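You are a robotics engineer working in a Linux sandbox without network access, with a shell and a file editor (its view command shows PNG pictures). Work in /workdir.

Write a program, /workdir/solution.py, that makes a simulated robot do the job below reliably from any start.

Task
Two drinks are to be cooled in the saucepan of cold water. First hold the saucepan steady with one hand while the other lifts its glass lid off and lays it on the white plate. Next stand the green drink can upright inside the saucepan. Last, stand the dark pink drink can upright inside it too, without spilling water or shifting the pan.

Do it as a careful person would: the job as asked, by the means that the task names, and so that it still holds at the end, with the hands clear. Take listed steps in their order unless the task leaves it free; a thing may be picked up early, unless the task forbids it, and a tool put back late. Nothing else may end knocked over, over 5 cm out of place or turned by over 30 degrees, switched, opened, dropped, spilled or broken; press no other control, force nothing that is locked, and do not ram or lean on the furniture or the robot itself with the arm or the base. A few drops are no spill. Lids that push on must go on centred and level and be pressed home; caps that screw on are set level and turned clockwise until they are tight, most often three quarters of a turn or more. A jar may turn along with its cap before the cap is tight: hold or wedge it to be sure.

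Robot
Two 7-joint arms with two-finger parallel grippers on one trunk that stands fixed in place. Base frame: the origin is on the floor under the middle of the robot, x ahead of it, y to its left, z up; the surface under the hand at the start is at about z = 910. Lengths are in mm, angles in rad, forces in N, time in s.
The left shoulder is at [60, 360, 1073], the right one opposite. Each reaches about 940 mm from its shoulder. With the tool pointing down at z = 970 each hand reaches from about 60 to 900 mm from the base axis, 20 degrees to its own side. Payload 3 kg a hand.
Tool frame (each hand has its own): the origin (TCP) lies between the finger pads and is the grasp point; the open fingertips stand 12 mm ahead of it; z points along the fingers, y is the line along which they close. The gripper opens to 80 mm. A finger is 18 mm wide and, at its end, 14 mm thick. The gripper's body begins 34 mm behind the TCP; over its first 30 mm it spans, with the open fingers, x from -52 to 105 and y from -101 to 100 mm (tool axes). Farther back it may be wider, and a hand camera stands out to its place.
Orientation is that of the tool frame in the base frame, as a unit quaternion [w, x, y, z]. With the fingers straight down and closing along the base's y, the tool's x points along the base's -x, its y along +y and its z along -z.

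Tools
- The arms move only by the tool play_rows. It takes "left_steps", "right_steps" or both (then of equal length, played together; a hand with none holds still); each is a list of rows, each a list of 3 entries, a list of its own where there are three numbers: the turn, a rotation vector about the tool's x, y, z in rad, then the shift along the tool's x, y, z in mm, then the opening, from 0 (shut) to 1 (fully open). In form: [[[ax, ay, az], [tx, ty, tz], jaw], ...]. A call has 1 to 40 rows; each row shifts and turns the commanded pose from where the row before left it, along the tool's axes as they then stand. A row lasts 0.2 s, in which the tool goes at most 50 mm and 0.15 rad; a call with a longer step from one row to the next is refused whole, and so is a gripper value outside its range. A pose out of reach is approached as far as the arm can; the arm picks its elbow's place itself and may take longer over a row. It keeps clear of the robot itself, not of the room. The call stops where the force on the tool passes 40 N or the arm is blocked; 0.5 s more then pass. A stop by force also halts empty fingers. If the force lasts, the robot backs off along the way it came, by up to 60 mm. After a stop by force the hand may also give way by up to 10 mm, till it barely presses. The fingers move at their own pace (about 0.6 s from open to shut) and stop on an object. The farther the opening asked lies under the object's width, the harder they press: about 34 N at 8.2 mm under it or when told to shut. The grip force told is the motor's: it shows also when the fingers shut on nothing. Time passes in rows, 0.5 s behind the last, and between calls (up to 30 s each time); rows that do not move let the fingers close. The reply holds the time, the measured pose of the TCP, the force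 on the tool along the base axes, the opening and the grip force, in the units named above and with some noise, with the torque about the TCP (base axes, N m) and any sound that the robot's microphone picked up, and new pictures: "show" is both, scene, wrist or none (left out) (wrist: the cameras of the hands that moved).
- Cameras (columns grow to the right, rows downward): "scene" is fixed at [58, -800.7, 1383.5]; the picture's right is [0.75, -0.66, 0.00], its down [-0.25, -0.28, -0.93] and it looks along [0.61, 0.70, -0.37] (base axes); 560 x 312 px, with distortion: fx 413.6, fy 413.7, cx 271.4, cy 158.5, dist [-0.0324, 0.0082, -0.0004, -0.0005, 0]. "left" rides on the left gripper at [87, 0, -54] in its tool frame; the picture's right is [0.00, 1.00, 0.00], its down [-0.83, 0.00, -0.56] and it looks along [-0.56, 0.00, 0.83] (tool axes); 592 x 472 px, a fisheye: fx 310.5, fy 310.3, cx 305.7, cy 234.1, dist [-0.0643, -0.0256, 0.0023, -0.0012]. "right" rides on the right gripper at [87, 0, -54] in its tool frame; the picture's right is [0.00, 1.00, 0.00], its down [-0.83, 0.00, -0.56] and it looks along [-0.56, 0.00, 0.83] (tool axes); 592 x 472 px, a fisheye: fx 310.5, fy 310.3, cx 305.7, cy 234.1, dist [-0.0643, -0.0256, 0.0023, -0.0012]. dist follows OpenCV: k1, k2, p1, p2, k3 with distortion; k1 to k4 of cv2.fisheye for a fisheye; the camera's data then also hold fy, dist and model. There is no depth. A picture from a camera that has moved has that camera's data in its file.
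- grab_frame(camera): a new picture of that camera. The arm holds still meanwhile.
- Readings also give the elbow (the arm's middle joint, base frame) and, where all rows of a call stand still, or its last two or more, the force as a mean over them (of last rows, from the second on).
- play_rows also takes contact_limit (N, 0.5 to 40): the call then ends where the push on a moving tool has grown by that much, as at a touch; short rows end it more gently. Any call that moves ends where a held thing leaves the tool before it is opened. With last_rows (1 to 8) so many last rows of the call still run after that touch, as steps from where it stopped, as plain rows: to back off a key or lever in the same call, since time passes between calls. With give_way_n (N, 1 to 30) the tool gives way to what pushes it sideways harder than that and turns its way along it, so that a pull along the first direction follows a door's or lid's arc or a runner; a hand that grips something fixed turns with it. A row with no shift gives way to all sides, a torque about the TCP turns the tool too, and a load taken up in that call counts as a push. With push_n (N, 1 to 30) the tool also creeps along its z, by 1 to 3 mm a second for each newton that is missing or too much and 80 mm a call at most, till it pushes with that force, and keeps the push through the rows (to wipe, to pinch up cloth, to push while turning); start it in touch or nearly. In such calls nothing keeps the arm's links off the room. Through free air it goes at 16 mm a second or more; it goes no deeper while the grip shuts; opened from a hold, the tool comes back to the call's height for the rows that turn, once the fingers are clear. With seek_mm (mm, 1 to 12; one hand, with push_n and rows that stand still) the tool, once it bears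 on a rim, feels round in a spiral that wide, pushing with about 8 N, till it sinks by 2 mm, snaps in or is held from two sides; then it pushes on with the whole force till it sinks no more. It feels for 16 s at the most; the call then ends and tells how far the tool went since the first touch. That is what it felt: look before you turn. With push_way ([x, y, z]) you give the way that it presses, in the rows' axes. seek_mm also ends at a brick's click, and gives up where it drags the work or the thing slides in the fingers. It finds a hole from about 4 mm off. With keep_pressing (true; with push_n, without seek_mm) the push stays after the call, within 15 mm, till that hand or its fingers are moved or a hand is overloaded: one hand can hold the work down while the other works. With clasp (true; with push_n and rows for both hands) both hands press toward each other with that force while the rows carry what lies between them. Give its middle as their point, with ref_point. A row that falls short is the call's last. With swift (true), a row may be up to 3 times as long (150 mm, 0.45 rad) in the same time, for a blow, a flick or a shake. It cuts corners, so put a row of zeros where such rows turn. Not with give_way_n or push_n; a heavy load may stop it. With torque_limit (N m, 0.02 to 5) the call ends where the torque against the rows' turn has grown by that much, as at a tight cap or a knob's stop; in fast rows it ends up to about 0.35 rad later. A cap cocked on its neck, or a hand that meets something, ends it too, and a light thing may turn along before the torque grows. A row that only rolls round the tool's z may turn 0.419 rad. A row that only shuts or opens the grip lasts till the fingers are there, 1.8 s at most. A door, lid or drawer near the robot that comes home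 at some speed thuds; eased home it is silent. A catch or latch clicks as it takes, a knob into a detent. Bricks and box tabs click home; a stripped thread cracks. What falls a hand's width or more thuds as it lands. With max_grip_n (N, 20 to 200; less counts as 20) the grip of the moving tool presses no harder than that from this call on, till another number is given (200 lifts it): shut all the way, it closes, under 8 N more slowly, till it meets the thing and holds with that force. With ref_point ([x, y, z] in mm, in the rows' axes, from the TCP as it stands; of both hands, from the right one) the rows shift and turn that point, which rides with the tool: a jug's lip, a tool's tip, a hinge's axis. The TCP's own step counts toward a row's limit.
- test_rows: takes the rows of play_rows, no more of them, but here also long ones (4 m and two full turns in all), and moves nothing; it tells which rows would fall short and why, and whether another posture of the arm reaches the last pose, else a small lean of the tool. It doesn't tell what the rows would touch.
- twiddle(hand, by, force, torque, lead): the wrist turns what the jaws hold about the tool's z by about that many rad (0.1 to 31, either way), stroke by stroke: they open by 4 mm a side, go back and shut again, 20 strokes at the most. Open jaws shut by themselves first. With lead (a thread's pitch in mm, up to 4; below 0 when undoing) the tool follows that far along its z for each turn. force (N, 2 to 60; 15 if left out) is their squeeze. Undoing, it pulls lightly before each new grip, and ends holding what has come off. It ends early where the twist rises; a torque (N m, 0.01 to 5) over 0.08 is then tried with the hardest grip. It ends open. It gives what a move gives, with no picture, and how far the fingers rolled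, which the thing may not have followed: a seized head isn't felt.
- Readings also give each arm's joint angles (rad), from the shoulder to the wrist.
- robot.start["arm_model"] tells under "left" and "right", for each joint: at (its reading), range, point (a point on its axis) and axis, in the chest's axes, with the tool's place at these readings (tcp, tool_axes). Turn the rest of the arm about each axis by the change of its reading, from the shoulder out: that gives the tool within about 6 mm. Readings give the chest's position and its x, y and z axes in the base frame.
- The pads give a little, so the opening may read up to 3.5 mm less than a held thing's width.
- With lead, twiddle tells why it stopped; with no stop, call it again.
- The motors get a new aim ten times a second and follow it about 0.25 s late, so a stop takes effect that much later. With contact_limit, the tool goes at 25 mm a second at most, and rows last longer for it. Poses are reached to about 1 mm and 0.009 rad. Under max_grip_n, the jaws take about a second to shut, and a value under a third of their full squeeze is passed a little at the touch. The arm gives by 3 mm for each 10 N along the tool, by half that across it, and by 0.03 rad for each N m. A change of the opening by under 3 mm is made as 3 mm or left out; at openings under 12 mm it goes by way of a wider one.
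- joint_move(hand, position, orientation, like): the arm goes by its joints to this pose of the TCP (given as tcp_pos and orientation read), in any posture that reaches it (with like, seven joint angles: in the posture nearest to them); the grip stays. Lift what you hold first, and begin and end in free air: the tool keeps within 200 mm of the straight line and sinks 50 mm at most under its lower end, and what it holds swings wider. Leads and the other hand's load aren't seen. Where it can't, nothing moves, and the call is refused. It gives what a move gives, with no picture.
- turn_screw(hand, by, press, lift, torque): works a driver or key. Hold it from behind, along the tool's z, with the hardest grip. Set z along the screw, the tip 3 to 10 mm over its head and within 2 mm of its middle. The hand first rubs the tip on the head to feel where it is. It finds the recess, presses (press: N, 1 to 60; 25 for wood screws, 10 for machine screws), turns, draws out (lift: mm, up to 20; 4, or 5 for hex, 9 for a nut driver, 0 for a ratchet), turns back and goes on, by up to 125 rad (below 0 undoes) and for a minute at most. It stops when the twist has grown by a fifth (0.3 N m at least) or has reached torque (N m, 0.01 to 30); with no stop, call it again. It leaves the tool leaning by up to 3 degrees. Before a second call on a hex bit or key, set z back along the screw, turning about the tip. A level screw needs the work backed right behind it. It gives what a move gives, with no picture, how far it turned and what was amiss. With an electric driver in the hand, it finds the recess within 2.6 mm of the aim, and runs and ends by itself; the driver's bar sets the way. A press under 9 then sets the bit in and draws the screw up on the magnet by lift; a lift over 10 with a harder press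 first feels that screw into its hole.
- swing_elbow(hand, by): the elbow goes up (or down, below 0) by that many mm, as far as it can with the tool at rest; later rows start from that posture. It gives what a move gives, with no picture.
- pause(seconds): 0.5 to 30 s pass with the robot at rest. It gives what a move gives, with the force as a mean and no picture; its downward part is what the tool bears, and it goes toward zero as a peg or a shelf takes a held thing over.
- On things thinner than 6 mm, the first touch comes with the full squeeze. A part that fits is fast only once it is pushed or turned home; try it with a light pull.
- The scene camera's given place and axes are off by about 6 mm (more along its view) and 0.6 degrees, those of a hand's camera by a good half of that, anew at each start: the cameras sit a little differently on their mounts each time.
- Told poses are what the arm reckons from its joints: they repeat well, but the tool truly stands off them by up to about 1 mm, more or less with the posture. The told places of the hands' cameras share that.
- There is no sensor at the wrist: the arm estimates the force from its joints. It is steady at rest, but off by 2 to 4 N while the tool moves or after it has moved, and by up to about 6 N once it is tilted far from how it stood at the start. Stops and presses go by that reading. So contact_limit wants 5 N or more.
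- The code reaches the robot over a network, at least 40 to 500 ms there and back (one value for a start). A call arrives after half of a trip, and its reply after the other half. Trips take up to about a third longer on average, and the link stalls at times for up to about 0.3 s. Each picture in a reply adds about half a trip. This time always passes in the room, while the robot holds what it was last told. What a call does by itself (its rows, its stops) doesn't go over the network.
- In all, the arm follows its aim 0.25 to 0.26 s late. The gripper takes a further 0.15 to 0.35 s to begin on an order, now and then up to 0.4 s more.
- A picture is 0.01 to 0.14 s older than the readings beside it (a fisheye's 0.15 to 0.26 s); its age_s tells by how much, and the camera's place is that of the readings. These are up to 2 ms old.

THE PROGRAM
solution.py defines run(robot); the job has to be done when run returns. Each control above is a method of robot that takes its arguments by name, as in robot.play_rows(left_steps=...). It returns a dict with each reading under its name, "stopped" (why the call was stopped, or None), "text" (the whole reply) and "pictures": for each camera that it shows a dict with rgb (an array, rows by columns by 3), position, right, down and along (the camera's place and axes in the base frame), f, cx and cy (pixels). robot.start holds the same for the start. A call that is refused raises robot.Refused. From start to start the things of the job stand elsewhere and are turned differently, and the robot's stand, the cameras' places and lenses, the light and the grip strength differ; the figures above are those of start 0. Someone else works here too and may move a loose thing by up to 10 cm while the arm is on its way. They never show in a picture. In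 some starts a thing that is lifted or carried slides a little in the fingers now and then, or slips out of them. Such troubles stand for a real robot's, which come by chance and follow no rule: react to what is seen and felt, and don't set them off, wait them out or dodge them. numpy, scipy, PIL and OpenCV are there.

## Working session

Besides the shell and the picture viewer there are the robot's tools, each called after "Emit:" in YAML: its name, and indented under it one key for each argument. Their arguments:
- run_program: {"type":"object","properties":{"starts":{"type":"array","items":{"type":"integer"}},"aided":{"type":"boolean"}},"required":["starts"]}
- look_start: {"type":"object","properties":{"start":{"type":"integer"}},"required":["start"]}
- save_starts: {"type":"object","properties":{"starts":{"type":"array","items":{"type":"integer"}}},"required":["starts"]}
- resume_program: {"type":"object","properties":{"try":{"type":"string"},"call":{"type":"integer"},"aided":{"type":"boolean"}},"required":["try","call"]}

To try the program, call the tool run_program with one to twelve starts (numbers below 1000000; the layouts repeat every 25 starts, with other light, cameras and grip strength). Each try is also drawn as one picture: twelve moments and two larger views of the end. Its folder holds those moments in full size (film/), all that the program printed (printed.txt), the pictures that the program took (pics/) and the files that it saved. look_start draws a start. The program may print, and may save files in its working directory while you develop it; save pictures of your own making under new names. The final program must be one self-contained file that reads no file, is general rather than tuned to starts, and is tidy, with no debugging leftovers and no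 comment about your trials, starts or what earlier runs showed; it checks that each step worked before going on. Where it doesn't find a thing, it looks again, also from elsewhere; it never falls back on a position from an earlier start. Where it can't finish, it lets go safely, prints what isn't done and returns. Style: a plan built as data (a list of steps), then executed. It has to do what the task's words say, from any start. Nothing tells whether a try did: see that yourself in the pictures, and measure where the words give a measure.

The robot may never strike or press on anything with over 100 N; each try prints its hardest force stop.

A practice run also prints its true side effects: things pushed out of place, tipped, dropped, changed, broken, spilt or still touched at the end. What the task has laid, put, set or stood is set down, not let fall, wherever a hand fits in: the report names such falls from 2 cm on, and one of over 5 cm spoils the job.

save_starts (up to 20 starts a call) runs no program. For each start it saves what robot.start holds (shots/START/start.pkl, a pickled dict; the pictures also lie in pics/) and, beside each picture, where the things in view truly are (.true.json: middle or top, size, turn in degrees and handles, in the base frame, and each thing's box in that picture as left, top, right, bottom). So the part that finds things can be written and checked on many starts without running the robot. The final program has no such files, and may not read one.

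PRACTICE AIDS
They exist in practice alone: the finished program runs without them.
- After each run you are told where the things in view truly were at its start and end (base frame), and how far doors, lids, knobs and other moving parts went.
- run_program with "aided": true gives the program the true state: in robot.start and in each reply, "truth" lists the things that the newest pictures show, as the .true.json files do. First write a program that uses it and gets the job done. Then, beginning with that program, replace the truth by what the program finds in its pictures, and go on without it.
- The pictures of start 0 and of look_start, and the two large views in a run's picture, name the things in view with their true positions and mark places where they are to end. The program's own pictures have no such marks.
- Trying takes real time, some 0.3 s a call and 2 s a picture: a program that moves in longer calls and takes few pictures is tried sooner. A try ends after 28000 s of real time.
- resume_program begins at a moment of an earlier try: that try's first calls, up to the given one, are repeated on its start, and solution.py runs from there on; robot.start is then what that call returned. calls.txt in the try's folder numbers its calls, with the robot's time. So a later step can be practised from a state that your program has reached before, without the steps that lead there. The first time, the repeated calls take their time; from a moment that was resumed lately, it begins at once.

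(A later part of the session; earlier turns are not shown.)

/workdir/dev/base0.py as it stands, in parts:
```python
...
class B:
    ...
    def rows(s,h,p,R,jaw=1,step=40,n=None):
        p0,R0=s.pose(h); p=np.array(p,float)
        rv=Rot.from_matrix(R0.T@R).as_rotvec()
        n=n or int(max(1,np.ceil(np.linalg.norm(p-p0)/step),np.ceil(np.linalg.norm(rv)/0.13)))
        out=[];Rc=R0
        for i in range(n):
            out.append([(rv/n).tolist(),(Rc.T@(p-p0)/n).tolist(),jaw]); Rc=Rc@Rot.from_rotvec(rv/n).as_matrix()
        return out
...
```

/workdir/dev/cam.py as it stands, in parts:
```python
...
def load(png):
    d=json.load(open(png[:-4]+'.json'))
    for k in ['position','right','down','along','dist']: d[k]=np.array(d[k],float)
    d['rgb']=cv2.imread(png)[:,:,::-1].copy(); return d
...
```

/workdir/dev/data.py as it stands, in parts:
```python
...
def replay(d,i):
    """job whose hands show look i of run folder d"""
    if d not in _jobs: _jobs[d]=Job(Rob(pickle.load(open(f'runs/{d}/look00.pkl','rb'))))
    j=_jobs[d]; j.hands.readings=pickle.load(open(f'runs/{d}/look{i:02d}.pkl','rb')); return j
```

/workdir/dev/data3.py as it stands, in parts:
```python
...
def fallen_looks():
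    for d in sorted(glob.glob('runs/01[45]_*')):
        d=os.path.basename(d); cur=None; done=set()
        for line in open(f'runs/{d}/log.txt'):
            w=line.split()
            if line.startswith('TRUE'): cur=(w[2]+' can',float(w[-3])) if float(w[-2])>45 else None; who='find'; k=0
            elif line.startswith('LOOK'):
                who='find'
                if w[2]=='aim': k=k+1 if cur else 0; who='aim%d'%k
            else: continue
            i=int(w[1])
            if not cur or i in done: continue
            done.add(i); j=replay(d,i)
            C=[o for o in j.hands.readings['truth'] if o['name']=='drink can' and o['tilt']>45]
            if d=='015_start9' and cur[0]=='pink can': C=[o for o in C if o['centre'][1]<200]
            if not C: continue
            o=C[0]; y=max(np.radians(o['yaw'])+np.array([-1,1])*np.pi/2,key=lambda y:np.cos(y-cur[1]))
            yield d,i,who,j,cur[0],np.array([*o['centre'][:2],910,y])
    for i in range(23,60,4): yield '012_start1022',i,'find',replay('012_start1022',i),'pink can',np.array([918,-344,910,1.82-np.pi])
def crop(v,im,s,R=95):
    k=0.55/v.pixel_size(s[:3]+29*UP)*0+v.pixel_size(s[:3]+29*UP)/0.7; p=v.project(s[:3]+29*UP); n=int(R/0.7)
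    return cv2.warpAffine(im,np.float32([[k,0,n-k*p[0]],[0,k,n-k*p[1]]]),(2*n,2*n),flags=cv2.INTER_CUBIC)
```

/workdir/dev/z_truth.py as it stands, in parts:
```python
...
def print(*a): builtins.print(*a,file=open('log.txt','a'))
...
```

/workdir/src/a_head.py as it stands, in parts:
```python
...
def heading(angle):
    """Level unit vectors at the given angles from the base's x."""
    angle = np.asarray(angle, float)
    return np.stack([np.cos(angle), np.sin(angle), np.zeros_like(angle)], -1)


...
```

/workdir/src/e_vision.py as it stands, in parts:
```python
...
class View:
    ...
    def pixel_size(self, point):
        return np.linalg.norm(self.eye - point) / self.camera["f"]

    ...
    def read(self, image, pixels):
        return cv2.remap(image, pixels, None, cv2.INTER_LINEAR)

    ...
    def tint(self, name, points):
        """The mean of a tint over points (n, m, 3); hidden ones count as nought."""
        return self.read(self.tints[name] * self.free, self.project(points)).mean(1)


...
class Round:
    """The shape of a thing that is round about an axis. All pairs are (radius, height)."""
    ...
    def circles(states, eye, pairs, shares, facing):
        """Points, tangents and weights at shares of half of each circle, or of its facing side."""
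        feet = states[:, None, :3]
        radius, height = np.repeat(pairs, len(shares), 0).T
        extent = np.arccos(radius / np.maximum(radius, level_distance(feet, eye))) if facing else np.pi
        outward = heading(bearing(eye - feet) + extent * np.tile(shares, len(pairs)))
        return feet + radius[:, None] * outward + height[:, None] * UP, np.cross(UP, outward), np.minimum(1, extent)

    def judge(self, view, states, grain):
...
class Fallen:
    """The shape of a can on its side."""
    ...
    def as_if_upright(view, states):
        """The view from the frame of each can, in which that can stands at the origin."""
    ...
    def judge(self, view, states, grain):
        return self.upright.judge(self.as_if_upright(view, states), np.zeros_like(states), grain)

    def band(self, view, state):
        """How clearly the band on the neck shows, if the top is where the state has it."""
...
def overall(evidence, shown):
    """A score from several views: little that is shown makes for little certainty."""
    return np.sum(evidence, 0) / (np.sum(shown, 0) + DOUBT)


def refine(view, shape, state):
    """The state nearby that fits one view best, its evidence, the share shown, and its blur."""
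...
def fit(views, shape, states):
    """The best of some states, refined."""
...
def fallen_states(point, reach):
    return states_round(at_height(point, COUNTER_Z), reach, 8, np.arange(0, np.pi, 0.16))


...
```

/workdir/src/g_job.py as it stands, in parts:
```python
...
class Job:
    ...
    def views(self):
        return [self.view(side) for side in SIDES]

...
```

View /workdir/pics/m.png

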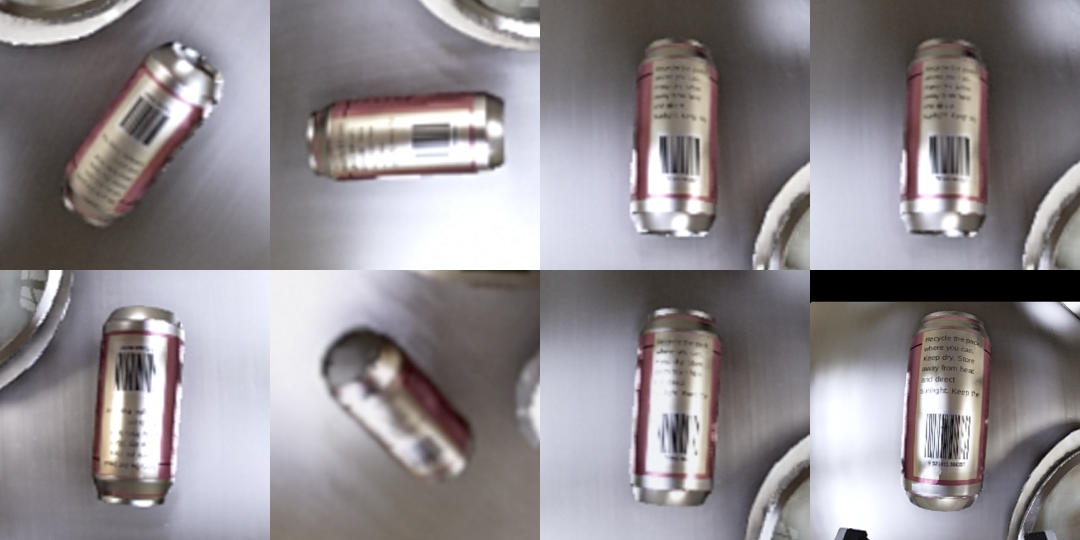

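```bash
cd /workdir && sed -i "s#runs/01\[45\]_\*#runs/01[456]_*#" dev/data3.py && cat > dev/w21.py <<'EOF'
exec(open('/workdir/dev/data3.py').read())
part=int(sys.argv[1]); out=[]
for k,(d,i,who,j,n,s) in enumerate(fallen_looks()):
    if k%2!=part: continue
    V=j.views(); F=Fallen(n)
    g=fit(V,F,fallen_states(s[:3]+[3,-4,0],60))
    row=[]
    for turn in (0,np.pi):
        y=g.state[3] if np.cos(g.state[3]-s[3])>0 else g.state[3]+np.pi
        st=np.append(g.state[:3],y+turn)
        f=fit(V,F,st+np.arange(-24,25,3)[:,None]*np.append(heading(y),0))
        row.append((tuple(f),[F.band(v,refine(v,F,f.state)[0]) for v in V],[F.band(v,f.state) for v in V],[v.pixel_size(s[:3]) for v in V]))
    out.append((d,i,who,n,s,tuple(g),row))
pickle.dump(out,open(f'dev/w21_{part}.pkl','wb'))
EOF
(OMP_NUM_THREADS=1 python3 dev/w21.py 0 & OMP_NUM_THREADS=1 python3 dev/w21.py 1; wait) && cat > dev/w22.py <<'EOF'
exec(open('/workdir/dev/lib.py').read())
R=sorted(sum([pickle.load(open(f'dev/w21_{p}.pkl','rb')) for p in (0,1)],[]),key=lambda r:r[:2])
print(len(R))
for ks,kb,idx in ((1,0,1),(0,1,1),(0,1,2),(1,1,1),(1,1,2),(1,.5,2),(1,2,2)):
    m=np.array([ks*(r[6][0][0][1]-r[6][1][0][1])+kb*(sum(r[6][0][idx])-sum(r[6][1][idx])) for r in R]); print(ks,kb,idx,(m<=0).sum(),np.percentile(m,[0,2,5,20,50])*100)
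for r in R:
    a,b=r[6]; m=a[0][1]-b[0][1]+sum(a[2])-sum(b[2]); e=(a[0][0]-r[4])[:3]@heading(r[4][3]); e2=(b[0][0]-r[4])[:3]@heading(r[4][3])
    if m<0.04 or abs(e)>6: print(r[0],r[1],r[2],r[3],'m%.2f'%m,'e%.0f/%.0f'%(e,e2),'sc %.2f %.2f'%(a[0][1],b[0][1]),np.array(a[2]),np.array(b[2]),np.array(a[3]),'blur%.1f'%a[0][3])
EOF
python3 dev/w22.py
```

```text
250
1 0 1 67 [-3.08 -2.55 -1.67 -0.32  0.93]
0 1 1 28 [-13.19  -5.37  -1.79   1.57   8.79]
0 1 2 27 [-14.32  -5.12  -2.24   2.1    8.56]
1 1 1 20 [-9.6  -3.43 -1.27  2.68  9.69]
1 1 2 20 [-10.73  -3.6   -2.02   3.15   9.94]
1 0.5 2 18 [-3.99 -2.22 -0.92  1.92  5.49]
1 2 2 22 [-25.06  -9.5   -4.44   5.58  18.53]
012_start1022 23 find pink can m0.00 e3/-8 sc 0.22 0.22 [0.   0.01] [-0.01  0.03] [2.8  1.66] blur1.7
012_start1022 31 find pink can m0.03 e3/-6 sc 0.21 0.21 [0.   0.02] [-0.01  0.  ] [2.46 1.85] blur2.3
012_start1022 43 find pink can m0.02 e1/-7 sc 0.24 0.25 [0.01 0.01] [-0.01  0.  ] [2.15 1.7 ] blur1.6
012_start1022 51 find pink can m-0.00 e6/3 sc 0.24 0.23 [ 0. -0.] [-0.    0.01] [2.   1.93] blur1.8
012_start1022 55 find pink can m0.03 e0/-6 sc 0.25 0.25 [0.   0.02] [-0.01 -0.  ] [1.98 1.94] blur2.1
014_start0 9 find green can m-0.03 e-6/-8 sc 0.39 0.39 [-0.01 -0.01] [-0.  0.] [1.78 2.2 ] blur0.9
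014_start0 10 find green can m0.00 e1/-8 sc 0.39 0.38 [0.01 0.01] [0.01 0.01] [1.62 2.2 ] blur0.8
014_start0 11 find green can m0.03 e1/-7 sc 0.41 0.38 [0.01 0.  ] [0.01 0.  ] [1.62 1.98] blur0.8
014_start0 12 find green can m0.01 e1/-8 sc 0.41 0.38 [ 0.01 -0.  ] [0.01 0.01] [1.55 1.98] blur0.8
014_start0 13 find green can m-0.02 e1/-9 sc 0.39 0.39 [0.01 0.01] [0.02 0.02] [1.55 1.7 ] blur0.8
014_start0 39 aim3 pink can m-0.09 e1/1 sc 0.38 0.37 [-0.  0.] [0.  0.1] [2.06 0.39] blur0.8
014_start4 8 find green can m0.03 e2/2 sc 0.27 0.26 [0.   0.04] [0.02 0.  ] [2.1  1.62] blur1.2
014_start4 9 find green can m0.04 e2/1 sc 0.26 0.26 [0.01 0.04] [ 0.01 -0.  ] [2.17 1.62] blur1.3
014_start4 30 aim3 pink can m0.03 e1/-17 sc 0.38 0.35 [-0.    0.01] [-0.  0.] [2.25 0.38] blur0.8
015_start11 16 find pink can m-0.01 e5/-1 sc 0.36 0.39 [-0.01  0.02] [ 0. -0.] [1.48 1.9 ] blur1.0
015_start11 20 aim3 pink can m-0.03 e2/2 sc 0.41 0.34 [0.01 0.  ] [0.1  0.01] [0.4  2.03] blur0.8
015_start17 8 find green can m0.01 e1/-0 sc 0.31 0.30 [0.02 0.  ] [0.01 0.01] [1.57 2.21] blur1.0
015_start17 9 find green can m0.04 e-1/-0 sc 0.31 0.31 [0.04 0.01] [0.01 0.  ] [1.75 2.21] blur1.2
015_start17 11 find green can m0.03 e-0/-0 sc 0.37 0.36 [0.04 0.01] [0.01 0.01] [1.8  1.82] blur1.1
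015_start17 12 find green can m0.03 e0/-8 sc 0.34 0.34 [ 0.04 -0.  ] [0.   0.01] [1.8  1.83] blur1.1
015_start17 15 aim3 green can m0.03 e-0/0 sc 0.33 0.28 [0.01 0.  ] [ 0.04 -0.  ] [0.42 2.1 ] blur0.8
015_start17 33 find pink can m-0.02 e7/-0 sc 0.33 0.33 [-0.  0.] [ 0.03 -0.  ] [1.39 1.98] blur0.8
015_start17 34 find pink can m-0.04 e5/1 sc 0.34 0.33 [-0.02 -0.  ] [0.03 0.  ] [1.39 1.7 ] blur0.8
015_start17 35 find pink can m0.04 e4/-2 sc 0.32 0.31 [0.03 0.  ] [-0.    0.01] [1.65 1.7 ] blur1.0
015_start17 39 aim3 pink can m-0.11 e1/2 sc 0.36 0.32 [0.   0.01] [0.16 0.  ] [0.41 2.11] blur0.8
015_start19 11 find green can m0.00 e5/-1 sc 0.32 0.31 [0.01 0.01] [0.   0.01] [1.77 1.99] blur1.1
015_start19 12 find green can m0.02 e4/-3 sc 0.32 0.31 [-0.    0.01] [-0.02  0.01] [1.77 1.66] blur1.1
015_start19 15 aim3 green can m0.03 e1/-9 sc 0.36 0.33 [ 0. -0.] [ 0. -0.] [0.37 2.33] blur0.8
015_start19 31 aim3 pink can m0.01 e1/-9 sc 0.34 0.32 [0. 0.] [0.   0.02] [0.37 1.67] blur0.8
015_start38 8 find green can m0.01 e0/-9 sc 0.42 0.42 [0.03 0.01] [0.01 0.  ] [1.41 2.23] blur0.8
015_start38 9 find green can m0.02 e1/2 sc 0.40 0.40 [0.01 0.01] [0. 0.] [1.93 2.23] blur0.9
015_start38 11 find green can m0.03 e1/-8 sc 0.43 0.41 [0.01 0.02] [ 0.01 -0.  ] [1.52 1.87] blur0.8
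015_start38 13 aim1 green can m0.04 e-1/-9 sc 0.40 0.43 [0.06 0.01] [0.01 0.  ] [1.08 2.31] blur0.8
015_start38 15 aim3 green can m-0.02 e0/0 sc 0.44 0.43 [0. 0.] [0.03 0.  ] [0.37 2.31] blur0.8
015_start38 28 find pink can m-0.01 e-6/-8 sc 0.25 0.26 [ 0.01 -0.  ] [0.01 0.  ] [1.75 1.63] blur1.4
015_start38 42 find pink can m0.03 e4/-0 sc 0.26 0.26 [0.01 0.02] [-0.    0.01] [1.74 1.6 ] blur1.0
015_start38 47 aim3 pink can m-0.03 e0/-0 sc 0.33 0.29 [0.01 0.  ] [ 0.08 -0.  ] [0.36 1.87] blur0.8
015_start5 9 find green can m0.03 e-1/-9 sc 0.42 0.40 [0.02 0.01] [ 0.01 -0.  ] [1.53 2.06] blur0.8
015_start5 11 find green can m0.03 e-1/-11 sc 0.36 0.35 [0.03 0.  ] [0.01 0.  ] [1.47 1.87] blur0.8
015_start5 12 find green can m0.02 e-2/-11 sc 0.36 0.35 [ 0.02 -0.  ] [0.01 0.  ] [1.52 1.87] blur0.8
015_start5 14 aim1 green can m0.04 e-2/-0 sc 0.40 0.42 [0.07 0.  ] [ 0.02 -0.  ] [1.13 2.21] blur0.8
015_start5 16 aim3 green can m-0.04 e-0/0 sc 0.43 0.43 [-0.    0.01] [ 0.04 -0.  ] [0.41 2.21] blur0.8
015_start5 25 find pink can m0.01 e-3/-10 sc 0.30 0.30 [0.   0.02] [-0.    0.01] [2.23 1.83] blur1.2
015_start5 26 find pink can m0.02 e-3/-11 sc 0.31 0.30 [-0.    0.01] [-0.  0.] [1.94 1.83] blur1.1
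015_start5 29 find pink can m0.04 e-3/-13 sc 0.33 0.32 [-0.    0.02] [-0.01 -0.  ] [1.96 1.98] blur1.3
015_start5 40 aim3 pink can m0.03 e2/-7 sc 0.37 0.33 [0. 0.] [-0.  0.] [2.32 0.39] blur0.8
015_start9 8 find green can m0.03 e0/-9 sc 0.40 0.40 [0.02 0.01] [-0.  0.] [1.59 2.27] blur0.8
015_start9 10 find green can m0.04 e-0/-7 sc 0.33 0.33 [0.03 0.02] [0. 0.] [1.69 2.03] blur1.0
015_start9 11 find green can m0.04 e-0/-8 sc 0.33 0.33 [0.02 0.03] [0. 0.] [1.69 1.82] blur1.0
015_start9 19 find green can m0.02 e3/-2 sc 0.40 0.39 [0.01 0.02] [0.   0.01] [1.79 1.67] blur0.8
015_start9 20 find green can m0.04 e2/-3 sc 0.39 0.38 [0.01 0.03] [0.01 0.01] [1.59 1.67] blur0.8
015_start9 25 aim4 green can m-0.02 e-2/-7 sc 0.35 0.38 [0.   0.01] [0. 0.] [1.22 2.44] blur2.3
015_start9 26 aim5 green can m-0.02 e1/-7 sc 0.35 0.38 [0.   0.01] [ 0. -0.] [1.05 2.44] blur2.3
015_start9 27 aim6 green can m-0.01 e6/5 sc 0.22 0.23 [ 0.   -0.01] [0. 0.] [0.96 2.44] blur8.0
015_start9 38 aim3 pink can m0.02 e-1/-1 sc 0.41 0.38 [0.07 0.  ] [0.08 0.  ] [0.43 2.25] blur0.8
016_start22 37 find green can m0.02 e3/2 sc 0.40 0.42 [0.05 0.  ] [0.01 0.01] [1.62 2.16] blur0.8
016_start22 55 find pink can m0.01 e5/2 sc 0.23 0.23 [-0.    0.01] [-0.01 -0.  ] [1.98 1.67] blur1.6
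016_start23 79 aim1 pink can m-0.03 e9/1 sc 0.30 0.31 [ 0.02 -0.01] [0.01 0.02] [2.12 1.1 ] blur0.8
016_start28 66 find pink can m0.04 e8/9 sc 0.29 0.26 [0.01 0.01] [0.   0.01] [0.77 2.23] blur1.9
016_start28 67 find pink can m0.02 e5/12 sc 0.25 0.23 [0.   0.01] [-0.01  0.02] [1.48 2.23] blur1.7
016_start28 68 aim9 pink can m-0.04 e2/3 sc 0.22 0.21 [0. 0.] [0.03 0.03] [1.01 2.23] blur1.5
016_start28 69 aim10 pink can m-0.03 e-1/1 sc 0.24 0.23 [0. 0.] [0.04 0.01] [0.77 2.23] blur0.9
016_start28 70 aim11 pink can m0.00 e22/19 sc 0.20 0.21 [0. 0.] [-0.01 -0.  ] [0.56 2.23] blur0.8
016_start28 73 find pink can m-0.06 e8/-14 sc 0.10 0.10 [-0.01 -0.05] [-0.    0.01] [1.07 1.83] blur2.3
016_start28 74 find pink can m0.01 e-8/-8 sc 0.21 0.21 [ 0.01 -0.01] [-0.02  0.01] [1.   1.82] blur1.1
```

```bash
cd /workdir && cat > dev/w23.py <<'EOF'
exec(open('/workdir/dev/data3.py').read())
R=sorted(sum([pickle.load(open(f'dev/w21_{p}.pkl','rb')) for p in (0,1)],[]),key=lambda r:r[:2])
ims=[]
for r in R:
    a,b=r[6]; m=a[0][1]-b[0][1]+sum(a[2])-sum(b[2])
    if r[2] in('aim1','aim2') or r[0].startswith('016_start23'): print(r[0],r[1],r[2],r[3][0],'m%.2f ds%.2f'%(m,a[0][1]-b[0][1]),np.array(a[2]),np.array(b[2]),np.array(a[3]))
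    if r[0]=='016_start23' and 77<=r[1]<=82:
        j=replay(r[0],r[1]); v=min(j.views(),key=lambda v:v.pixel_size(r[4][:3])); im=np.uint8(255*(v.camera['rgb'][:,:,::-1]/255)**.7); ims.append(crop(v,im,r[4])); print(r[4],a[0][0],b[0][0])
if os.path.exists('pics/m.png'): os.remove('pics/m.png')
while len(ims)%3: ims.append(0*ims[0])
cv2.imwrite('pics/m.png',np.vstack([np.hstack(ims[k:k+3]) for k in range(0,len(ims),3)]))
EOF
OMP_NUM_THREADS=1 python3 dev/w23.py; grep -nE "TRUE|PRINT|PLAN_MOVE" runs/016_start23/log.txt | cut -c1-150
```

```text
014_start0 14 aim1 g m0.09 ds0.02 [0.07 0.  ] [-0.    0.01] [1.04 2.14]
014_start0 15 aim2 g m0.27 ds0.04 [0.26 0.  ] [0.02 0.01] [0.54 2.14]
014_start0 22 aim1 g m0.13 ds0.01 [0.13 0.  ] [ 0.01 -0.  ] [1.09 2.37]
014_start0 23 aim2 g m0.31 ds0.03 [0.31 0.01] [0.04 0.  ] [0.57 2.37]
014_start0 37 aim1 p m0.12 ds-0.00 [0.03 0.17] [0.02 0.05] [2.06 1.1 ]
014_start0 38 aim2 p m0.21 ds0.01 [0.03 0.23] [0.01 0.06] [2.06 0.59]
014_start4 13 aim1 g m0.11 ds0.01 [0.01 0.08] [-0.02  0.01] [2.19 1.17]
014_start4 14 aim2 g m0.38 ds0.02 [0.01 0.38] [0.   0.03] [2.19 0.63]
014_start4 28 aim1 p m0.19 ds0.03 [0.   0.18] [-0.    0.03] [2.25 1.08]
014_start4 29 aim2 p m0.22 ds0.03 [0.   0.25] [-0.    0.06] [2.25 0.58]
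015_start11 18 aim1 p m0.23 ds-0.00 [0.19 0.04] [-0. -0.] [1.13 2.03]
015_start11 19 aim2 p m0.34 ds0.05 [0.34 0.03] [0.07 0.01] [0.61 2.03]
015_start17 13 aim1 g m0.09 ds0.03 [0.07 0.01] [0. 0.] [1.16 2.1 ]
015_start17 14 aim2 g m0.37 ds0.03 [0.33 0.01] [-0.  0.] [0.62 2.1 ]
015_start17 29 aim1 p m0.19 ds0.02 [0.16 0.01] [ 0. -0.] [1.08 2.09]
015_start17 30 aim2 p m0.22 ds0.03 [0.28 0.  ] [ 0.09 -0.  ] [0.58 2.09]
015_start17 37 aim1 p m0.12 ds0.01 [0.16 0.  ] [0.06 0.  ] [1.13 2.11]
015_start17 38 aim2 p m0.22 ds0.03 [0.29 0.  ] [ 0.1 -0. ] [0.61 2.11]
015_start19 13 aim1 g m0.11 ds0.03 [0.1 0. ] [0.01 0.  ] [1.09 2.33]
015_start19 14 aim2 g m0.36 ds0.05 [0.32 0.  ] [0. 0.] [0.57 2.33]
015_start19 29 aim1 p m0.22 ds0.01 [0.22 0.03] [0.03 0.  ] [1.1  1.67]
015_start19 30 aim2 p m0.42 ds0.03 [0.42 0.03] [0.06 0.  ] [0.58 1.67]
015_start19 37 aim1 p m0.19 ds0.01 [0.21 0.  ] [ 0.04 -0.  ] [1.1  2.23]
015_start19 38 aim2 p m0.36 ds0.03 [0.39 0.  ] [0.06 0.  ] [0.58 2.23]
015_start38 13 aim1 g m0.04 ds-0.03 [0.06 0.01] [0.01 0.  ] [1.08 2.31]
015_start38 14 aim2 g m0.13 ds-0.01 [0.14 0.02] [0.02 0.  ] [0.57 2.31]
015_start38 29 aim1 p m0.32 ds0.01 [0.21 0.11] [0.01 0.01] [1.08 1.68]
015_start38 30 aim2 p m0.34 ds-0.01 [0.29 0.14] [0.08 0.  ] [0.58 1.68]
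015_start38 37 aim1 p m0.21 ds-0.00 [0.15 0.07] [0.01 0.  ] [1.13 1.8 ]
015_start38 38 aim2 p m0.23 ds0.02 [0.19 0.09] [ 0.07 -0.01] [0.6 1.8]
015_start38 45 aim1 p m0.33 ds0.00 [0.25 0.09] [-0.  0.] [1.07 1.87]
015_start38 46 aim2 p m0.31 ds0.03 [0.3  0.05] [ 0.06 -0.  ] [0.57 1.87]
015_start5 14 aim1 g m0.04 ds-0.02 [0.07 0.  ] [ 0.02 -0.  ] [1.13 2.21]
015_start5 15 aim2 g m0.20 ds0.01 [0.2  0.01] [ 0.02 -0.  ] [0.62 2.21]
015_start5 30 aim1 p m0.09 ds0.01 [-0.    0.08] [-0.01  0.  ] [2.18 1.17]
015_start5 31 aim2 p m0.09 ds0.01 [0.   0.08] [0. 0.] [2.18 0.63]
015_start5 38 aim1 p m0.16 ds0.01 [0.01 0.16] [-0.01  0.03] [2.32 1.1 ]
015_start5 39 aim2 p m0.23 ds0.02 [0.01 0.25] [-0.01  0.05] [2.32 0.6 ]
015_start9 14 aim1 g m0.06 ds0.01 [0.02 0.03] [0. 0.] [1.16 2.01]
015_start9 15 aim2 g m0.10 ds0.03 [0.06 0.03] [0.01 0.  ] [0.63 2.01]
015_start9 22 aim1 g m0.07 ds-0.02 [0.09 0.03] [0.02 0.  ] [1.1  2.04]
015_start9 23 aim2 g m0.36 ds0.02 [0.34 0.  ] [0. 0.] [0.66 2.25]
015_start9 36 aim1 p m0.19 ds0.01 [0.19 0.02] [0.02 0.01] [1.16 2.25]
015_start9 37 aim2 p m0.43 ds0.02 [0.46 0.  ] [0.04 0.  ] [0.63 2.25]
016_start22 34 aim1 g m0.10 ds-0.00 [0.09 0.03] [0.01 0.  ] [1.15 2.07]
016_start22 35 aim2 g m0.33 ds0.03 [0.28 0.02] [-0.  0.] [0.62 2.07]
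016_start22 57 aim1 p m0.25 ds0.02 [0.01 0.21] [-0.01  0.  ] [2.05 1.12]
016_start22 58 aim2 p m0.39 ds0.03 [0.   0.36] [-0.    0.01] [2.05 0.6 ]
016_start23 77 find p m0.09 ds0.01 [0.   0.08] [ 0.01 -0.  ] [1.99 1.49]
[ 845.   -226.    910.      1.94] [ 846.19 -224.6   910.      1.87] [ 845.99 -225.67  910.      5.01]
016_start23 78 find p m0.10 ds0.00 [0.01 0.09] [ 0.01 -0.  ] [1.99 1.5 ]
[ 845.   -226.    910.      1.94] [ 846.44 -224.52  910.      1.89] [ 846.27 -224.77  910.      5.03]
016_start23 79 aim1 p m-0.03 ds-0.01 [ 0.02 -0.01] [0.01 0.02] [2.12 1.1 ]
[ 845.   -226.    910.      1.94] [ 840.99 -217.38  910.      1.93] [ 844.18 -224.94  910.      5.07]
016_start23 80 aim2 p m0.27 ds0.02 [0.01 0.29] [0.   0.04] [2.12 0.59]
[ 845.   -226.    910.      1.94] [ 844.96 -225.32  910.      1.93] [ 844.96 -225.04  910.      5.07]
016_start28 33 aim1 g m0.05 ds-0.01 [0.   0.09] [0.01 0.03] [1.98 1.17]
016_start28 34 aim2 g m0.42 ds0.03 [0.   0.42] [0.03 0.  ] [1.98 0.63]
016_start28 52 aim1 p m0.11 ds0.01 [ 0.11 -0.  ] [ 0.01 -0.  ] [1.18 2.27]
016_start28 54 aim2 p m0.25 ds-0.01 [0.24 0.03] [0.01 0.  ] [1.1  2.16]
016_start33 55 aim1 p m0.15 ds0.01 [0.02 0.16] [0.01 0.03] [2.02 1.11]
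016_start33 56 aim2 p m0.51 ds0.01 [0.  0.5] [0. 0.] [2.23 0.65]
34:PRINT Trying to hold the pan and lay its lid on the plate: FIXTURE put-back.
79:PLAN_MOVE right lid c0.4 lean2 sl0 cam-0.0
101:PRINT LID True
102:PLAN_MOVE left green can c6.0 lean50 sl2 cam0.8
103:PLAN_MOVE left green can c0.7 lean35 sl0 cam-0.6
120:PRINT FIXTURE the load did not come to stand where it should
133:PLAN_MOVE left green can c20.1 lean46 sl-8 cam0.7
140:PRINT Trying to stand the green can in the pan: the green can has moved.
147:PLAN_MOVE left green can c19.7 lean43 sl2 cam0.7
153:PRINT Trying to stand the green can in the pan: the green can has moved.
158:PLAN_MOVE left green can c19.3 lean46 sl-2 cam0.7
164:PRINT Trying to stand the green can in the pan: the green can has moved.
171:PLAN_MOVE left green can c19.0 lean42 sl2 cam0.7
177:PRINT Trying to stand the green can in the pan: the green can has moved.
182:PLAN_MOVE left green can c17.8 lean40 sl2 cam0.6
188:PRINT Trying to stand the green can in the pan: the green can has moved.
195:PLAN_MOVE left green can c19.5 lean46 sl2 cam0.7
201:PRINT Trying to stand the green can in the pan: the green can has moved.
208:PLAN_MOVE left green can c17.5 lean40 sl2 cam0.6
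225:PLAN_MOVE left green can c3.5 lean22 sl-12 cam0.3
246:PLAN_MOVE left green can c0.9 lean19 sl0 cam-0.3
268:PRINT green can True
269:PLAN_MOVE right pink can c16.3 lean13 sl-1 cam0.2
270:PLAN_MOVE right pink can c1.4 lean41 sl-0 cam0.7
271:PLAN_MOVE right pink can c17.8 lean52 sl-14 cam0.7
272:PLAN_MOVE right pink can c1.8 lean43 sl-2 cam0.7
273:PLAN_MOVE right pink can c19.0 lean34 sl14 cam0.5
274:PLAN_MOVE right pink can c1.3 lean40 sl-0 cam0.6
275:PLAN_MOVE right pink can c16.9 lean8 sl-2 cam0.1
276:PLAN_MOVE right pink can c2.9 lean23 sl7 cam0.4
277:PLAN_MOVE right pink can c18.0 lean15 sl-0 cam0.3
278:PLAN_MOVE right pink can c2.7 lean27 sl10 cam0.4
279:PLAN_MOVE right pink can c17.3 lean16 sl-1 cam0.3
280:PLAN_MOVE right pink can c3.1 lean37 sl8 cam0.6
281:PLAN_MOVE right pink can c18.0 lean44 sl-6 cam0.7
282:PLAN_MOVE right pink can c1.5 lean24 sl2 cam0.4
283:PLAN_MOVE right pink can c6.0 lean22 sl-13 cam0.3
284:PLAN_MOVE right pink can c0.4 lean22 sl0 cam-0.4
317:TRUE 77 pink can [845.0, -226.0, 939.0] 1.955 90 21.0
324:PLAN_MOVE right pink can c4.0 lean28 sl-13 cam0.4
342:PLAN_MOVE right pink can c2.8 lean25 sl0 cam-0.4
365:PRINT pink can True
```

View /workdir/pics/m.png

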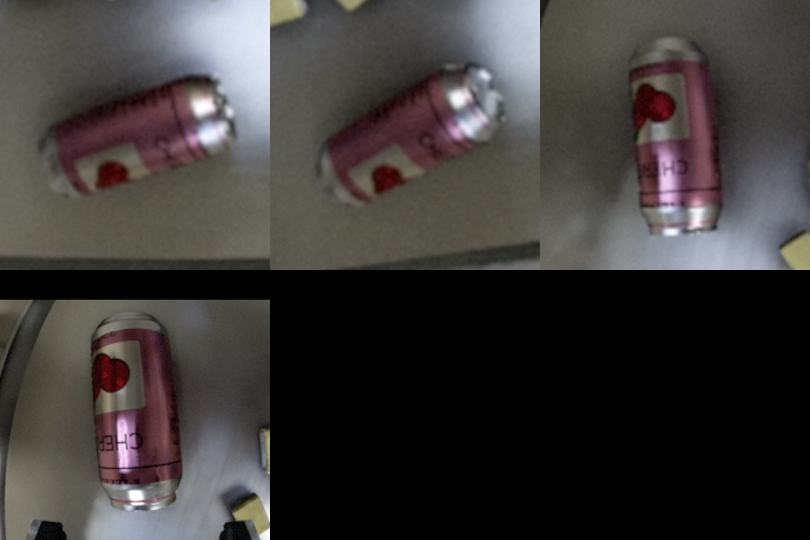

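```bash
cd /workdir && cat > dev/w24.py <<'EOF'
exec(open('/workdir/dev/data3.py').read())
R=sorted(sum([pickle.load(open(f'dev/w21_{p}.pkl','rb')) for p in (0,1)],[]),key=lambda r:r[:2])
def band(F,view,states):
    view=F.as_if_upright(view,states)
    return np.dot((-0.5,1,-0.5),[view.tint("toward "+F.upright.tint,Round.circles(0*states,view.eye,[c],np.linspace(-.8,.8,15),True)[0]) for c in F.NECK])
out=[]; sh=np.arange(-24,24.1,.5)
for d,i,who,n,s,g,row in R:
    if who>'aim2' and who!='find' or (d=='016_start28' and i>65): continue
    j=replay(d,i); V=j.views(); F=Fallen(n); g=np.array(g[0]); g[3]+=np.pi*(np.cos(g[3]-s[3])<0); per=[]
    for v in V:
        st,ev,shown,blur=refine(v,F,g); x=[]
        for turn in (0,np.pi):
            S=st+[0,0,0,turn]+sh[:,None]*np.append(heading(st[3]),0)
            e,w=F.judge(v,S,0.55/v.pixel_size(st[:3])); x.append((overall([e],[w]),band(F,v,S)))
        per.append((blur,(st-s)[:3]@heading(st[3]),np.array(x)))
    out.append((d,i,who,n,per))
pickle.dump(out,open('dev/w24.pkl','wb'))
EOF
OMP_NUM_THREADS=1 python3 dev/w24.py; cat > dev/w25.py <<'EOF'
exec(open('/workdir/dev/lib.py').read())
from scipy.ndimage import maximum_filter1d as mf
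R=pickle.load(open('dev/w24.pkl','rb')); sh=np.arange(-24,24.1,.5)
for lim in (12,24):
 for tol in (1,5,9):
  for k,cap in ((.5,9),(1,9),(2,9),(1,.15),(2,.1)):
    o=''
    for who in ('find','aim1','aim2'):
        M=[];E=[]
        for d,i,w,n,per in R:
            if w!=who: continue
            blur,e0,x=min(per,key=lambda p:p[0]); T=(x[:,0]+k*np.minimum(cap,mf(x[:,1],tol,axis=1)))-9*(abs(sh)>lim)
            M.append(T[0].max()-T[1].max()); E.append(abs(e0+sh[T[0].argmax()]))
        M=np.array(M); o+=f' | {who} {(M<=0).sum()}/{len(M)} {np.percentile(M,[0,5,50])} e{max(E):.0f}'
    print(lim,tol,k,cap,o)
EOF
python3 dev/w25.py
```

```text
12 1 0.5 9  | find 8/150 [-0.02 -0.    0.04] e17 | aim1 0/28 [0.   0.02 0.07] e18 | aim2 0/28 [0.03 0.08 0.14] e16
12 1 1 9  | find 15/150 [-0.11 -0.01  0.05] e13 | aim1 0/28 [0.03 0.04 0.11] e18 | aim2 1/28 [-0.07  0.02  0.15] e16
12 1 2 9  | find 23/150 [-0.27 -0.07  0.07] e13 | aim1 2/28 [-0.02  0.    0.14] e18 | aim2 4/28 [-0.28 -0.1   0.17] e16
12 1 1 0.15  | find 12/150 [-0.07 -0.01  0.05] e13 | aim1 0/28 [0.03 0.04 0.09] e11 | aim2 0/28 [0.07 0.08 0.12] e10
12 1 2 0.1  | find 9/150 [-0.14 -0.01  0.07] e13 | aim1 0/28 [0.04 0.06 0.13] e3 | aim2 0/28 [0.03 0.07 0.12] e2
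12 5 0.5 9  | find 8/150 [-0.02  0.    0.04] e17 | aim1 1/28 [-0.01  0.01  0.07] e19 | aim2 1/28 [-0.02  0.04  0.13] e15
12 5 1 9  | find 22/150 [-0.1  -0.03  0.05] e14 | aim1 5/28 [-0.1  -0.04  0.06] e19 | aim2 2/28 [-0.18 -0.04  0.16] e15
12 5 2 9  | find 49/150 [-0.26 -0.13  0.05] e15 | aim1 10/28 [-0.27 -0.18  0.06] e19 | aim2 4/28 [-0.49 -0.21  0.32] e15
12 5 1 0.15  | find 14/150 [-0.06 -0.02  0.05] e14 | aim1 0/28 [0.   0.02 0.08] e10 | aim2 0/28 [0.06 0.07 0.12] e9
12 5 2 0.1  | find 22/150 [-0.14 -0.03  0.06] e15 | aim1 0/28 [0.03 0.04 0.08] e9 | aim2 0/28 [0.02 0.07 0.11] e2
12 9 0.5 9  | find 11/150 [-0.04 -0.01  0.04] e16 | aim1 3/28 [-0.05 -0.    0.05] e20 | aim2 1/28 [-0.03  0.03  0.12] e15
12 9 1 9  | find 42/150 [-0.1  -0.07  0.04] e16 | aim1 7/28 [-0.18 -0.09  0.04] e20 | aim2 3/28 [-0.19 -0.06  0.17] e15
12 9 2 9  | find 69/150 [-0.25 -0.21  0.03] e15 | aim1 11/28 [-0.42 -0.27  0.04] e20 | aim2 4/28 [-0.5  -0.23  0.33] e15
12 9 1 0.15  | find 30/150 [-0.06 -0.02  0.04] e16 | aim1 2/28 [-0.03  0.    0.06] e9 | aim2 0/28 [0.06 0.07 0.11] e9
12 9 2 0.1  | find 36/150 [-0.14 -0.06  0.05] e15 | aim1 0/28 [0.01 0.02 0.07] e11 | aim2 0/28 [0.02 0.05 0.1 ] e2
24 1 0.5 9  | find 28/150 [-0.14 -0.07  0.02] e19 | aim1 1/28 [-0.1   0.01  0.07] e18 | aim2 3/28 [-0.06 -0.03  0.14] e16
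24 1 1 9  | find 69/150 [-0.29 -0.18  0.01] e21 | aim1 5/28 [-0.2  -0.07  0.07] e18 | aim2 4/28 [-0.19 -0.12  0.16] e16
24 1 2 9  | find 83/150 [-0.54 -0.37 -0.02] e21 | aim1 8/28 [-0.4  -0.22  0.07] e18 | aim2 6/28 [-0.51 -0.29  0.24] e16
24 1 1 0.15  | find 53/150 [-0.08 -0.03  0.02] e20 | aim1 1/28 [-0.    0.    0.08] e17 | aim2 0/28 [0.03 0.05 0.12] e10
24 1 2 0.1  | find 35/150 [-0.15 -0.07  0.03] e20 | aim1 0/28 [0.   0.03 0.09] e17 | aim2 0/28 [0.03 0.04 0.11] e2
24 5 0.5 9  | find 27/150 [-0.14 -0.07  0.02] e19 | aim1 2/28 [-0.1   0.    0.07] e19 | aim2 3/28 [-0.05 -0.04  0.13] e15
24 5 1 9  | find 67/150 [-0.28 -0.18  0.01] e20 | aim1 5/28 [-0.2  -0.07  0.06] e19 | aim2 4/28 [-0.2  -0.12  0.15] e15
24 5 2 9  | find 83/150 [-0.54 -0.37 -0.02] e21 | aim1 8/28 [-0.4  -0.22  0.07] e19 | aim2 6/28 [-0.51 -0.3   0.23] e15
24 5 1 0.15  | find 43/150 [-0.08 -0.04  0.03] e20 | aim1 0/28 [0.   0.   0.06] e18 | aim2 0/28 [0.03 0.05 0.11] e9
24 5 2 0.1  | find 36/150 [-0.14 -0.07  0.03] e20 | aim1 0/28 [0.   0.03 0.07] e18 | aim2 0/28 [0.02 0.05 0.1 ] e2
24 9 0.5 9  | find 30/150 [-0.14 -0.06  0.03] e20 | aim1 3/28 [-0.1  -0.    0.05] e20 | aim2 3/28 [-0.04 -0.04  0.11] e17
24 9 1 9  | find 68/150 [-0.27 -0.18  0.01] e20 | aim1 6/28 [-0.2  -0.08  0.05] e20 | aim2 5/28 [-0.2  -0.12  0.14] e17
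24 9 2 9  | find 83/150 [-0.52 -0.37 -0.03] e22 | aim1 9/28 [-0.4  -0.23  0.06] e20 | aim2 6/28 [-0.51 -0.3   0.23] e18
24 9 1 0.15  | find 50/150 [-0.07 -0.04  0.02] e20 | aim1 3/28 [-0.03 -0.01  0.04] e18 | aim2 0/28 [0.03 0.05 0.1 ] e9
24 9 2 0.1  | find 42/150 [-0.14 -0.07  0.03] e20 | aim1 1/28 [-0.02  0.01  0.06] e18 | aim2 0/28 [0.02 0.04 0.1 ] e2
```

```bash
cd /workdir && cat > dev/w24.py <<'EOF'
exec(open('/workdir/dev/data3.py').read())
R=sorted(sum([pickle.load(open(f'dev/w21_{p}.pkl','rb')) for p in (0,1)],[]),key=lambda r:r[:2])
def band(F,view,states):
    view=F.as_if_upright(view,states)
    return [view.tint("toward "+F.upright.tint,Round.circles(0*states,view.eye,[c],np.linspace(-.8,.8,15),True)[0]) for c in F.NECK]
out=[]; sh=np.arange(-24,24.1,.5)
for d,i,who,n,s,g,row in R:
    if who>'aim2' and who!='find' or (d=='016_start28' and i>65): continue
    j=replay(d,i); V=j.views(); F=Fallen(n); g=np.array(g[0]); g[3]+=np.pi*(np.cos(g[3]-s[3])<0); per=[]
    for v in V:
        x=[]
        for turn in (0,np.pi):
            S=g+[0,0,0,turn]+sh[:,None]*np.append(heading(g[3]),0)
            e,w=F.judge(v,S,0.55/v.pixel_size(g[:3])); x.append((e,w,*band(F,v,S)))
        per.append(x)
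    out.append((d,i,who,n,(g-s)[:3]@heading(g[3]),np.array(per)))
pickle.dump(out,open('dev/w24.pkl','wb'))
EOF
OMP_NUM_THREADS=1 python3 dev/w24.py; cat > dev/w25.py <<'EOF'
exec(open('/workdir/dev/lib.py').read())
R=pickle.load(open('dev/w24.pkl','rb')); sh=np.arange(-24,24.1,.5)
for lim in (12,16,22):
 for mode in ('mean','max'):
  for k,cap in ((1,9),(2,9),(2,.1),(3,.07),(4,.05),(4,9)):
    o=''
    for who in ('find','aim1','aim2'):
        M=[];E=[]
        for d,i,w,n,e0,x in R:
            if w!=who: continue
            r=x[:,:,3]-((x[:,:,2]+x[:,:,4])/2 if mode=='mean' else np.maximum(x[:,:,2],x[:,:,4]))
            T=overall(x[:,:,0],x[:,:,1])+k*np.clip(r,0,cap).sum(0)-9*(abs(sh)>lim)
            M.append(T[0].max()-T[1].max()); E.append(abs(e0+sh[T[0].argmax()]))
        M=np.array(M); o+=f' | {who} {(M<=0).sum()}/{len(M)} {np.percentile(M,[0,5,50])} e{max(E):.0f}'
    print(lim,mode,k,cap,o)
EOF
python3 dev/w25.py
```

```text
12 mean 1 9  | find 21/150 [-0.22 -0.07  0.06] e20 | aim1 3/28 [-0.13 -0.04  0.11] e18 | aim2 3/28 [-0.06 -0.04  0.13] e17
12 mean 2 9  | find 28/150 [-0.49 -0.17  0.11] e20 | aim1 4/28 [-0.31 -0.13  0.16] e18 | aim2 5/28 [-0.25 -0.17  0.17] e17
12 mean 2 0.1  | find 16/150 [-0.19 -0.07  0.1 ] e19 | aim1 4/28 [-0.15 -0.04  0.14] e17 | aim2 1/28 [-0.06  0.03  0.1 ] e10
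12 mean 3 0.07  | find 20/150 [-0.18 -0.06  0.12] e21 | aim1 4/28 [-0.16 -0.08  0.17] e19 | aim2 2/28 [-0.11  0.    0.1 ] e10
12 mean 4 0.05  | find 19/150 [-0.17 -0.08  0.13] e21 | aim1 4/28 [-0.15 -0.07  0.13] e19 | aim2 2/28 [-0.11 -0.02  0.1 ] e13
12 mean 4 9  | find 33/150 [-1.05 -0.36  0.2 ] e20 | aim1 5/28 [-0.67 -0.32  0.27] e18 | aim2 7/28 [-0.63 -0.44  0.26] e18
12 max 1 9  | find 11/150 [-0.11 -0.01  0.06] e23 | aim1 1/28 [-0.01  0.06  0.14] e18 | aim2 0/28 [0.   0.08 0.25] e16
12 max 2 9  | find 10/150 [-0.25 -0.02  0.12] e24 | aim1 1/28 [-0.08  0.09  0.26] e18 | aim2 1/28 [-0.12  0.03  0.46] e16
12 max 2 0.1  | find 8/150 [-0.12 -0.01  0.11] e24 | aim1 0/28 [0.03 0.08 0.17] e14 | aim2 0/28 [0.04 0.06 0.15] e2
12 max 3 0.07  | find 9/150 [-0.08 -0.01  0.13] e24 | aim1 1/28 [-0.06  0.06  0.19] e17 | aim2 0/28 [0.02 0.06 0.12] e2
12 max 4 0.05  | find 10/150 [-0.07 -0.01  0.15] e24 | aim1 1/28 [-0.11  0.04  0.17] e17 | aim2 0/28 [0.02 0.03 0.1 ] e2
12 max 4 9  | find 14/150 [-0.55 -0.05  0.23] e24 | aim1 1/28 [-0.2   0.13  0.49] e18 | aim2 2/28 [-0.35 -0.06  0.85] e16
16 mean 1 9  | find 43/150 [-0.22 -0.12  0.04] e20 | aim1 8/28 [-0.14 -0.12  0.1 ] e18 | aim2 4/28 [-0.14 -0.06  0.19] e17
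16 mean 2 9  | find 52/150 [-0.49 -0.29  0.07] e20 | aim1 8/28 [-0.34 -0.28  0.2 ] e18 | aim2 6/28 [-0.41 -0.24  0.32] e17
16 mean 2 0.1  | find 33/150 [-0.19 -0.09  0.06] e19 | aim1 7/28 [-0.15 -0.1   0.1 ] e17 | aim2 2/28 [-0.08 -0.04  0.1 ] e17
16 mean 3 0.07  | find 33/150 [-0.18 -0.09  0.08] e21 | aim1 6/28 [-0.16 -0.09  0.08] e19 | aim2 2/28 [-0.11 -0.05  0.09] e16
16 mean 4 0.05  | find 30/150 [-0.17 -0.11  0.09] e21 | aim1 6/28 [-0.15 -0.09  0.06] e19 | aim2 3/28 [-0.11 -0.05  0.08] e26
16 mean 4 9  | find 56/150 [-1.05 -0.6   0.13] e20 | aim1 9/28 [-0.73 -0.6   0.38] e18 | aim2 7/28 [-0.94 -0.58  0.6 ] e18
16 max 1 9  | find 32/150 [-0.15 -0.09  0.06] e23 | aim1 5/28 [-0.18 -0.06  0.15] e18 | aim2 1/28 [-0.08  0.03  0.27] e16
16 max 2 9  | find 36/150 [-0.38 -0.22  0.12] e24 | aim1 5/28 [-0.36 -0.18  0.25] e18 | aim2 2/28 [-0.29 -0.06  0.47] e16
16 max 2 0.1  | find 21/150 [-0.12 -0.07  0.1 ] e24 | aim1 1/28 [-0.02  0.02  0.13] e14 | aim2 0/28 [0.04 0.05 0.13] e14
16 max 3 0.07  | find 21/150 [-0.13 -0.05  0.12] e24 | aim1 1/28 [-0.06  0.04  0.16] e17 | aim2 0/28 [0.01 0.03 0.1 ] e2
16 max 4 0.05  | find 14/150 [-0.12 -0.02  0.13] e24 | aim1 1/28 [-0.11  0.03  0.14] e17 | aim2 1/28 [-0.03  0.02  0.09] e2
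16 max 4 9  | find 38/150 [-0.84 -0.47  0.23] e24 | aim1 6/28 [-0.71 -0.42  0.47] e18 | aim2 2/28 [-0.71 -0.22  0.87] e16
22 mean 1 9  | find 52/150 [-0.22 -0.12  0.03] e22 | aim1 5/28 [-0.13 -0.08  0.08] e18 | aim2 5/28 [-0.19 -0.12  0.14] e17
22 mean 2 9  | find 58/150 [-0.49 -0.26  0.04] e22 | aim1 7/28 [-0.31 -0.21  0.09] e18 | aim2 8/28 [-0.41 -0.35  0.18] e17
22 mean 2 0.1  | find 45/150 [-0.19 -0.13  0.05] e25 | aim1 5/28 [-0.15 -0.07  0.07] e27 | aim2 2/28 [-0.06  0.    0.09] e17
22 mean 3 0.07  | find 45/150 [-0.18 -0.12  0.06] e28 | aim1 4/28 [-0.16 -0.09  0.07] e28 | aim2 2/28 [-0.11  0.    0.09] e17
22 mean 4 0.05  | find 44/150 [-0.17 -0.11  0.06] e30 | aim1 5/28 [-0.15 -0.09  0.05] e26 | aim2 3/28 [-0.11 -0.02  0.08] e26
22 mean 4 9  | find 65/150 [-1.05 -0.57  0.07] e26 | aim1 9/28 [-0.65 -0.44  0.16] e18 | aim2 9/28 [-0.94 -0.75  0.32] e18
22 max 1 9  | find 38/150 [-0.23 -0.1   0.06] e23 | aim1 2/28 [-0.04  0.    0.12] e18 | aim2 2/28 [-0.08 -0.05  0.23] e16
22 max 2 9  | find 39/150 [-0.42 -0.23  0.11] e27 | aim1 2/28 [-0.12 -0.05  0.23] e18 | aim2 3/28 [-0.29 -0.16  0.43] e16
22 max 2 0.1  | find 23/150 [-0.14 -0.06  0.09] e27 | aim1 1/28 [-0.03  0.01  0.12] e19 | aim2 1/28 [-0.17  0.05  0.13] e19
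22 max 3 0.07  | find 25/150 [-0.15 -0.04  0.11] e28 | aim1 1/28 [-0.06  0.03  0.13] e19 | aim2 1/28 [-0.14  0.01  0.1 ] e2
22 max 4 0.05  | find 18/150 [-0.18 -0.03  0.11] e30 | aim1 1/28 [-0.11  0.02  0.13] e19 | aim2 2/28 [-0.07 -0.01  0.08] e2
22 max 4 9  | find 42/150 [-0.82 -0.52  0.22] e28 | aim1 4/28 [-0.28 -0.16  0.47] e18 | aim2 3/28 [-0.71 -0.39  0.81] e16
```

```bash
cd /workdir && cat > dev/w26.py <<'EOF'
exec(open('/workdir/dev/data3.py').read())
R=sorted(sum([pickle.load(open(f'dev/w21_{p}.pkl','rb')) for p in (0,1)],[]),key=lambda r:r[:2])
hs=np.arange(-6,140,.5); rad=np.interp(hs,[0,10.7,115.3,123,126.3,134],[22,29,29,26.3,24.8,24]); rows={'aim2':[],'aim1':[],'find':[]}
for d,i,who,n,s,g,row in R:
    if who not in rows or (d=='016_start28' and i>65) or len(rows[who])>55: continue
    j=replay(d,i); F=Fallen(n); v=min(j.views(),key=lambda v:v.pixel_size(s[:3])); st=s[None]
    w=F.as_if_upright(v,st)
    rows[who].append([w.tint("toward "+F.upright.tint,Round.circles(0*st,w.eye,[c],np.linspace(-.8,.8,15),True)[0])[0] for c in zip(rad,hs)])
im=np.vstack([np.vstack([r,np.ones((1,len(hs)))]) for r in rows.values()]); im=np.uint8(np.clip(im*300+60,0,255))
im=cv2.resize(im,None,fx=3,fy=5,interpolation=cv2.INTER_NEAREST)
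for h in range(0,140,10): im[:6,int((h+6)*6):int((h+6)*6)+2]=255
if os.path.exists('pics/m.png'): os.remove('pics/m.png')
cv2.imwrite('pics/m.png',im)
EOF
OMP_NUM_THREADS=1 python3 dev/w26.py
```

```text
(no output)
```

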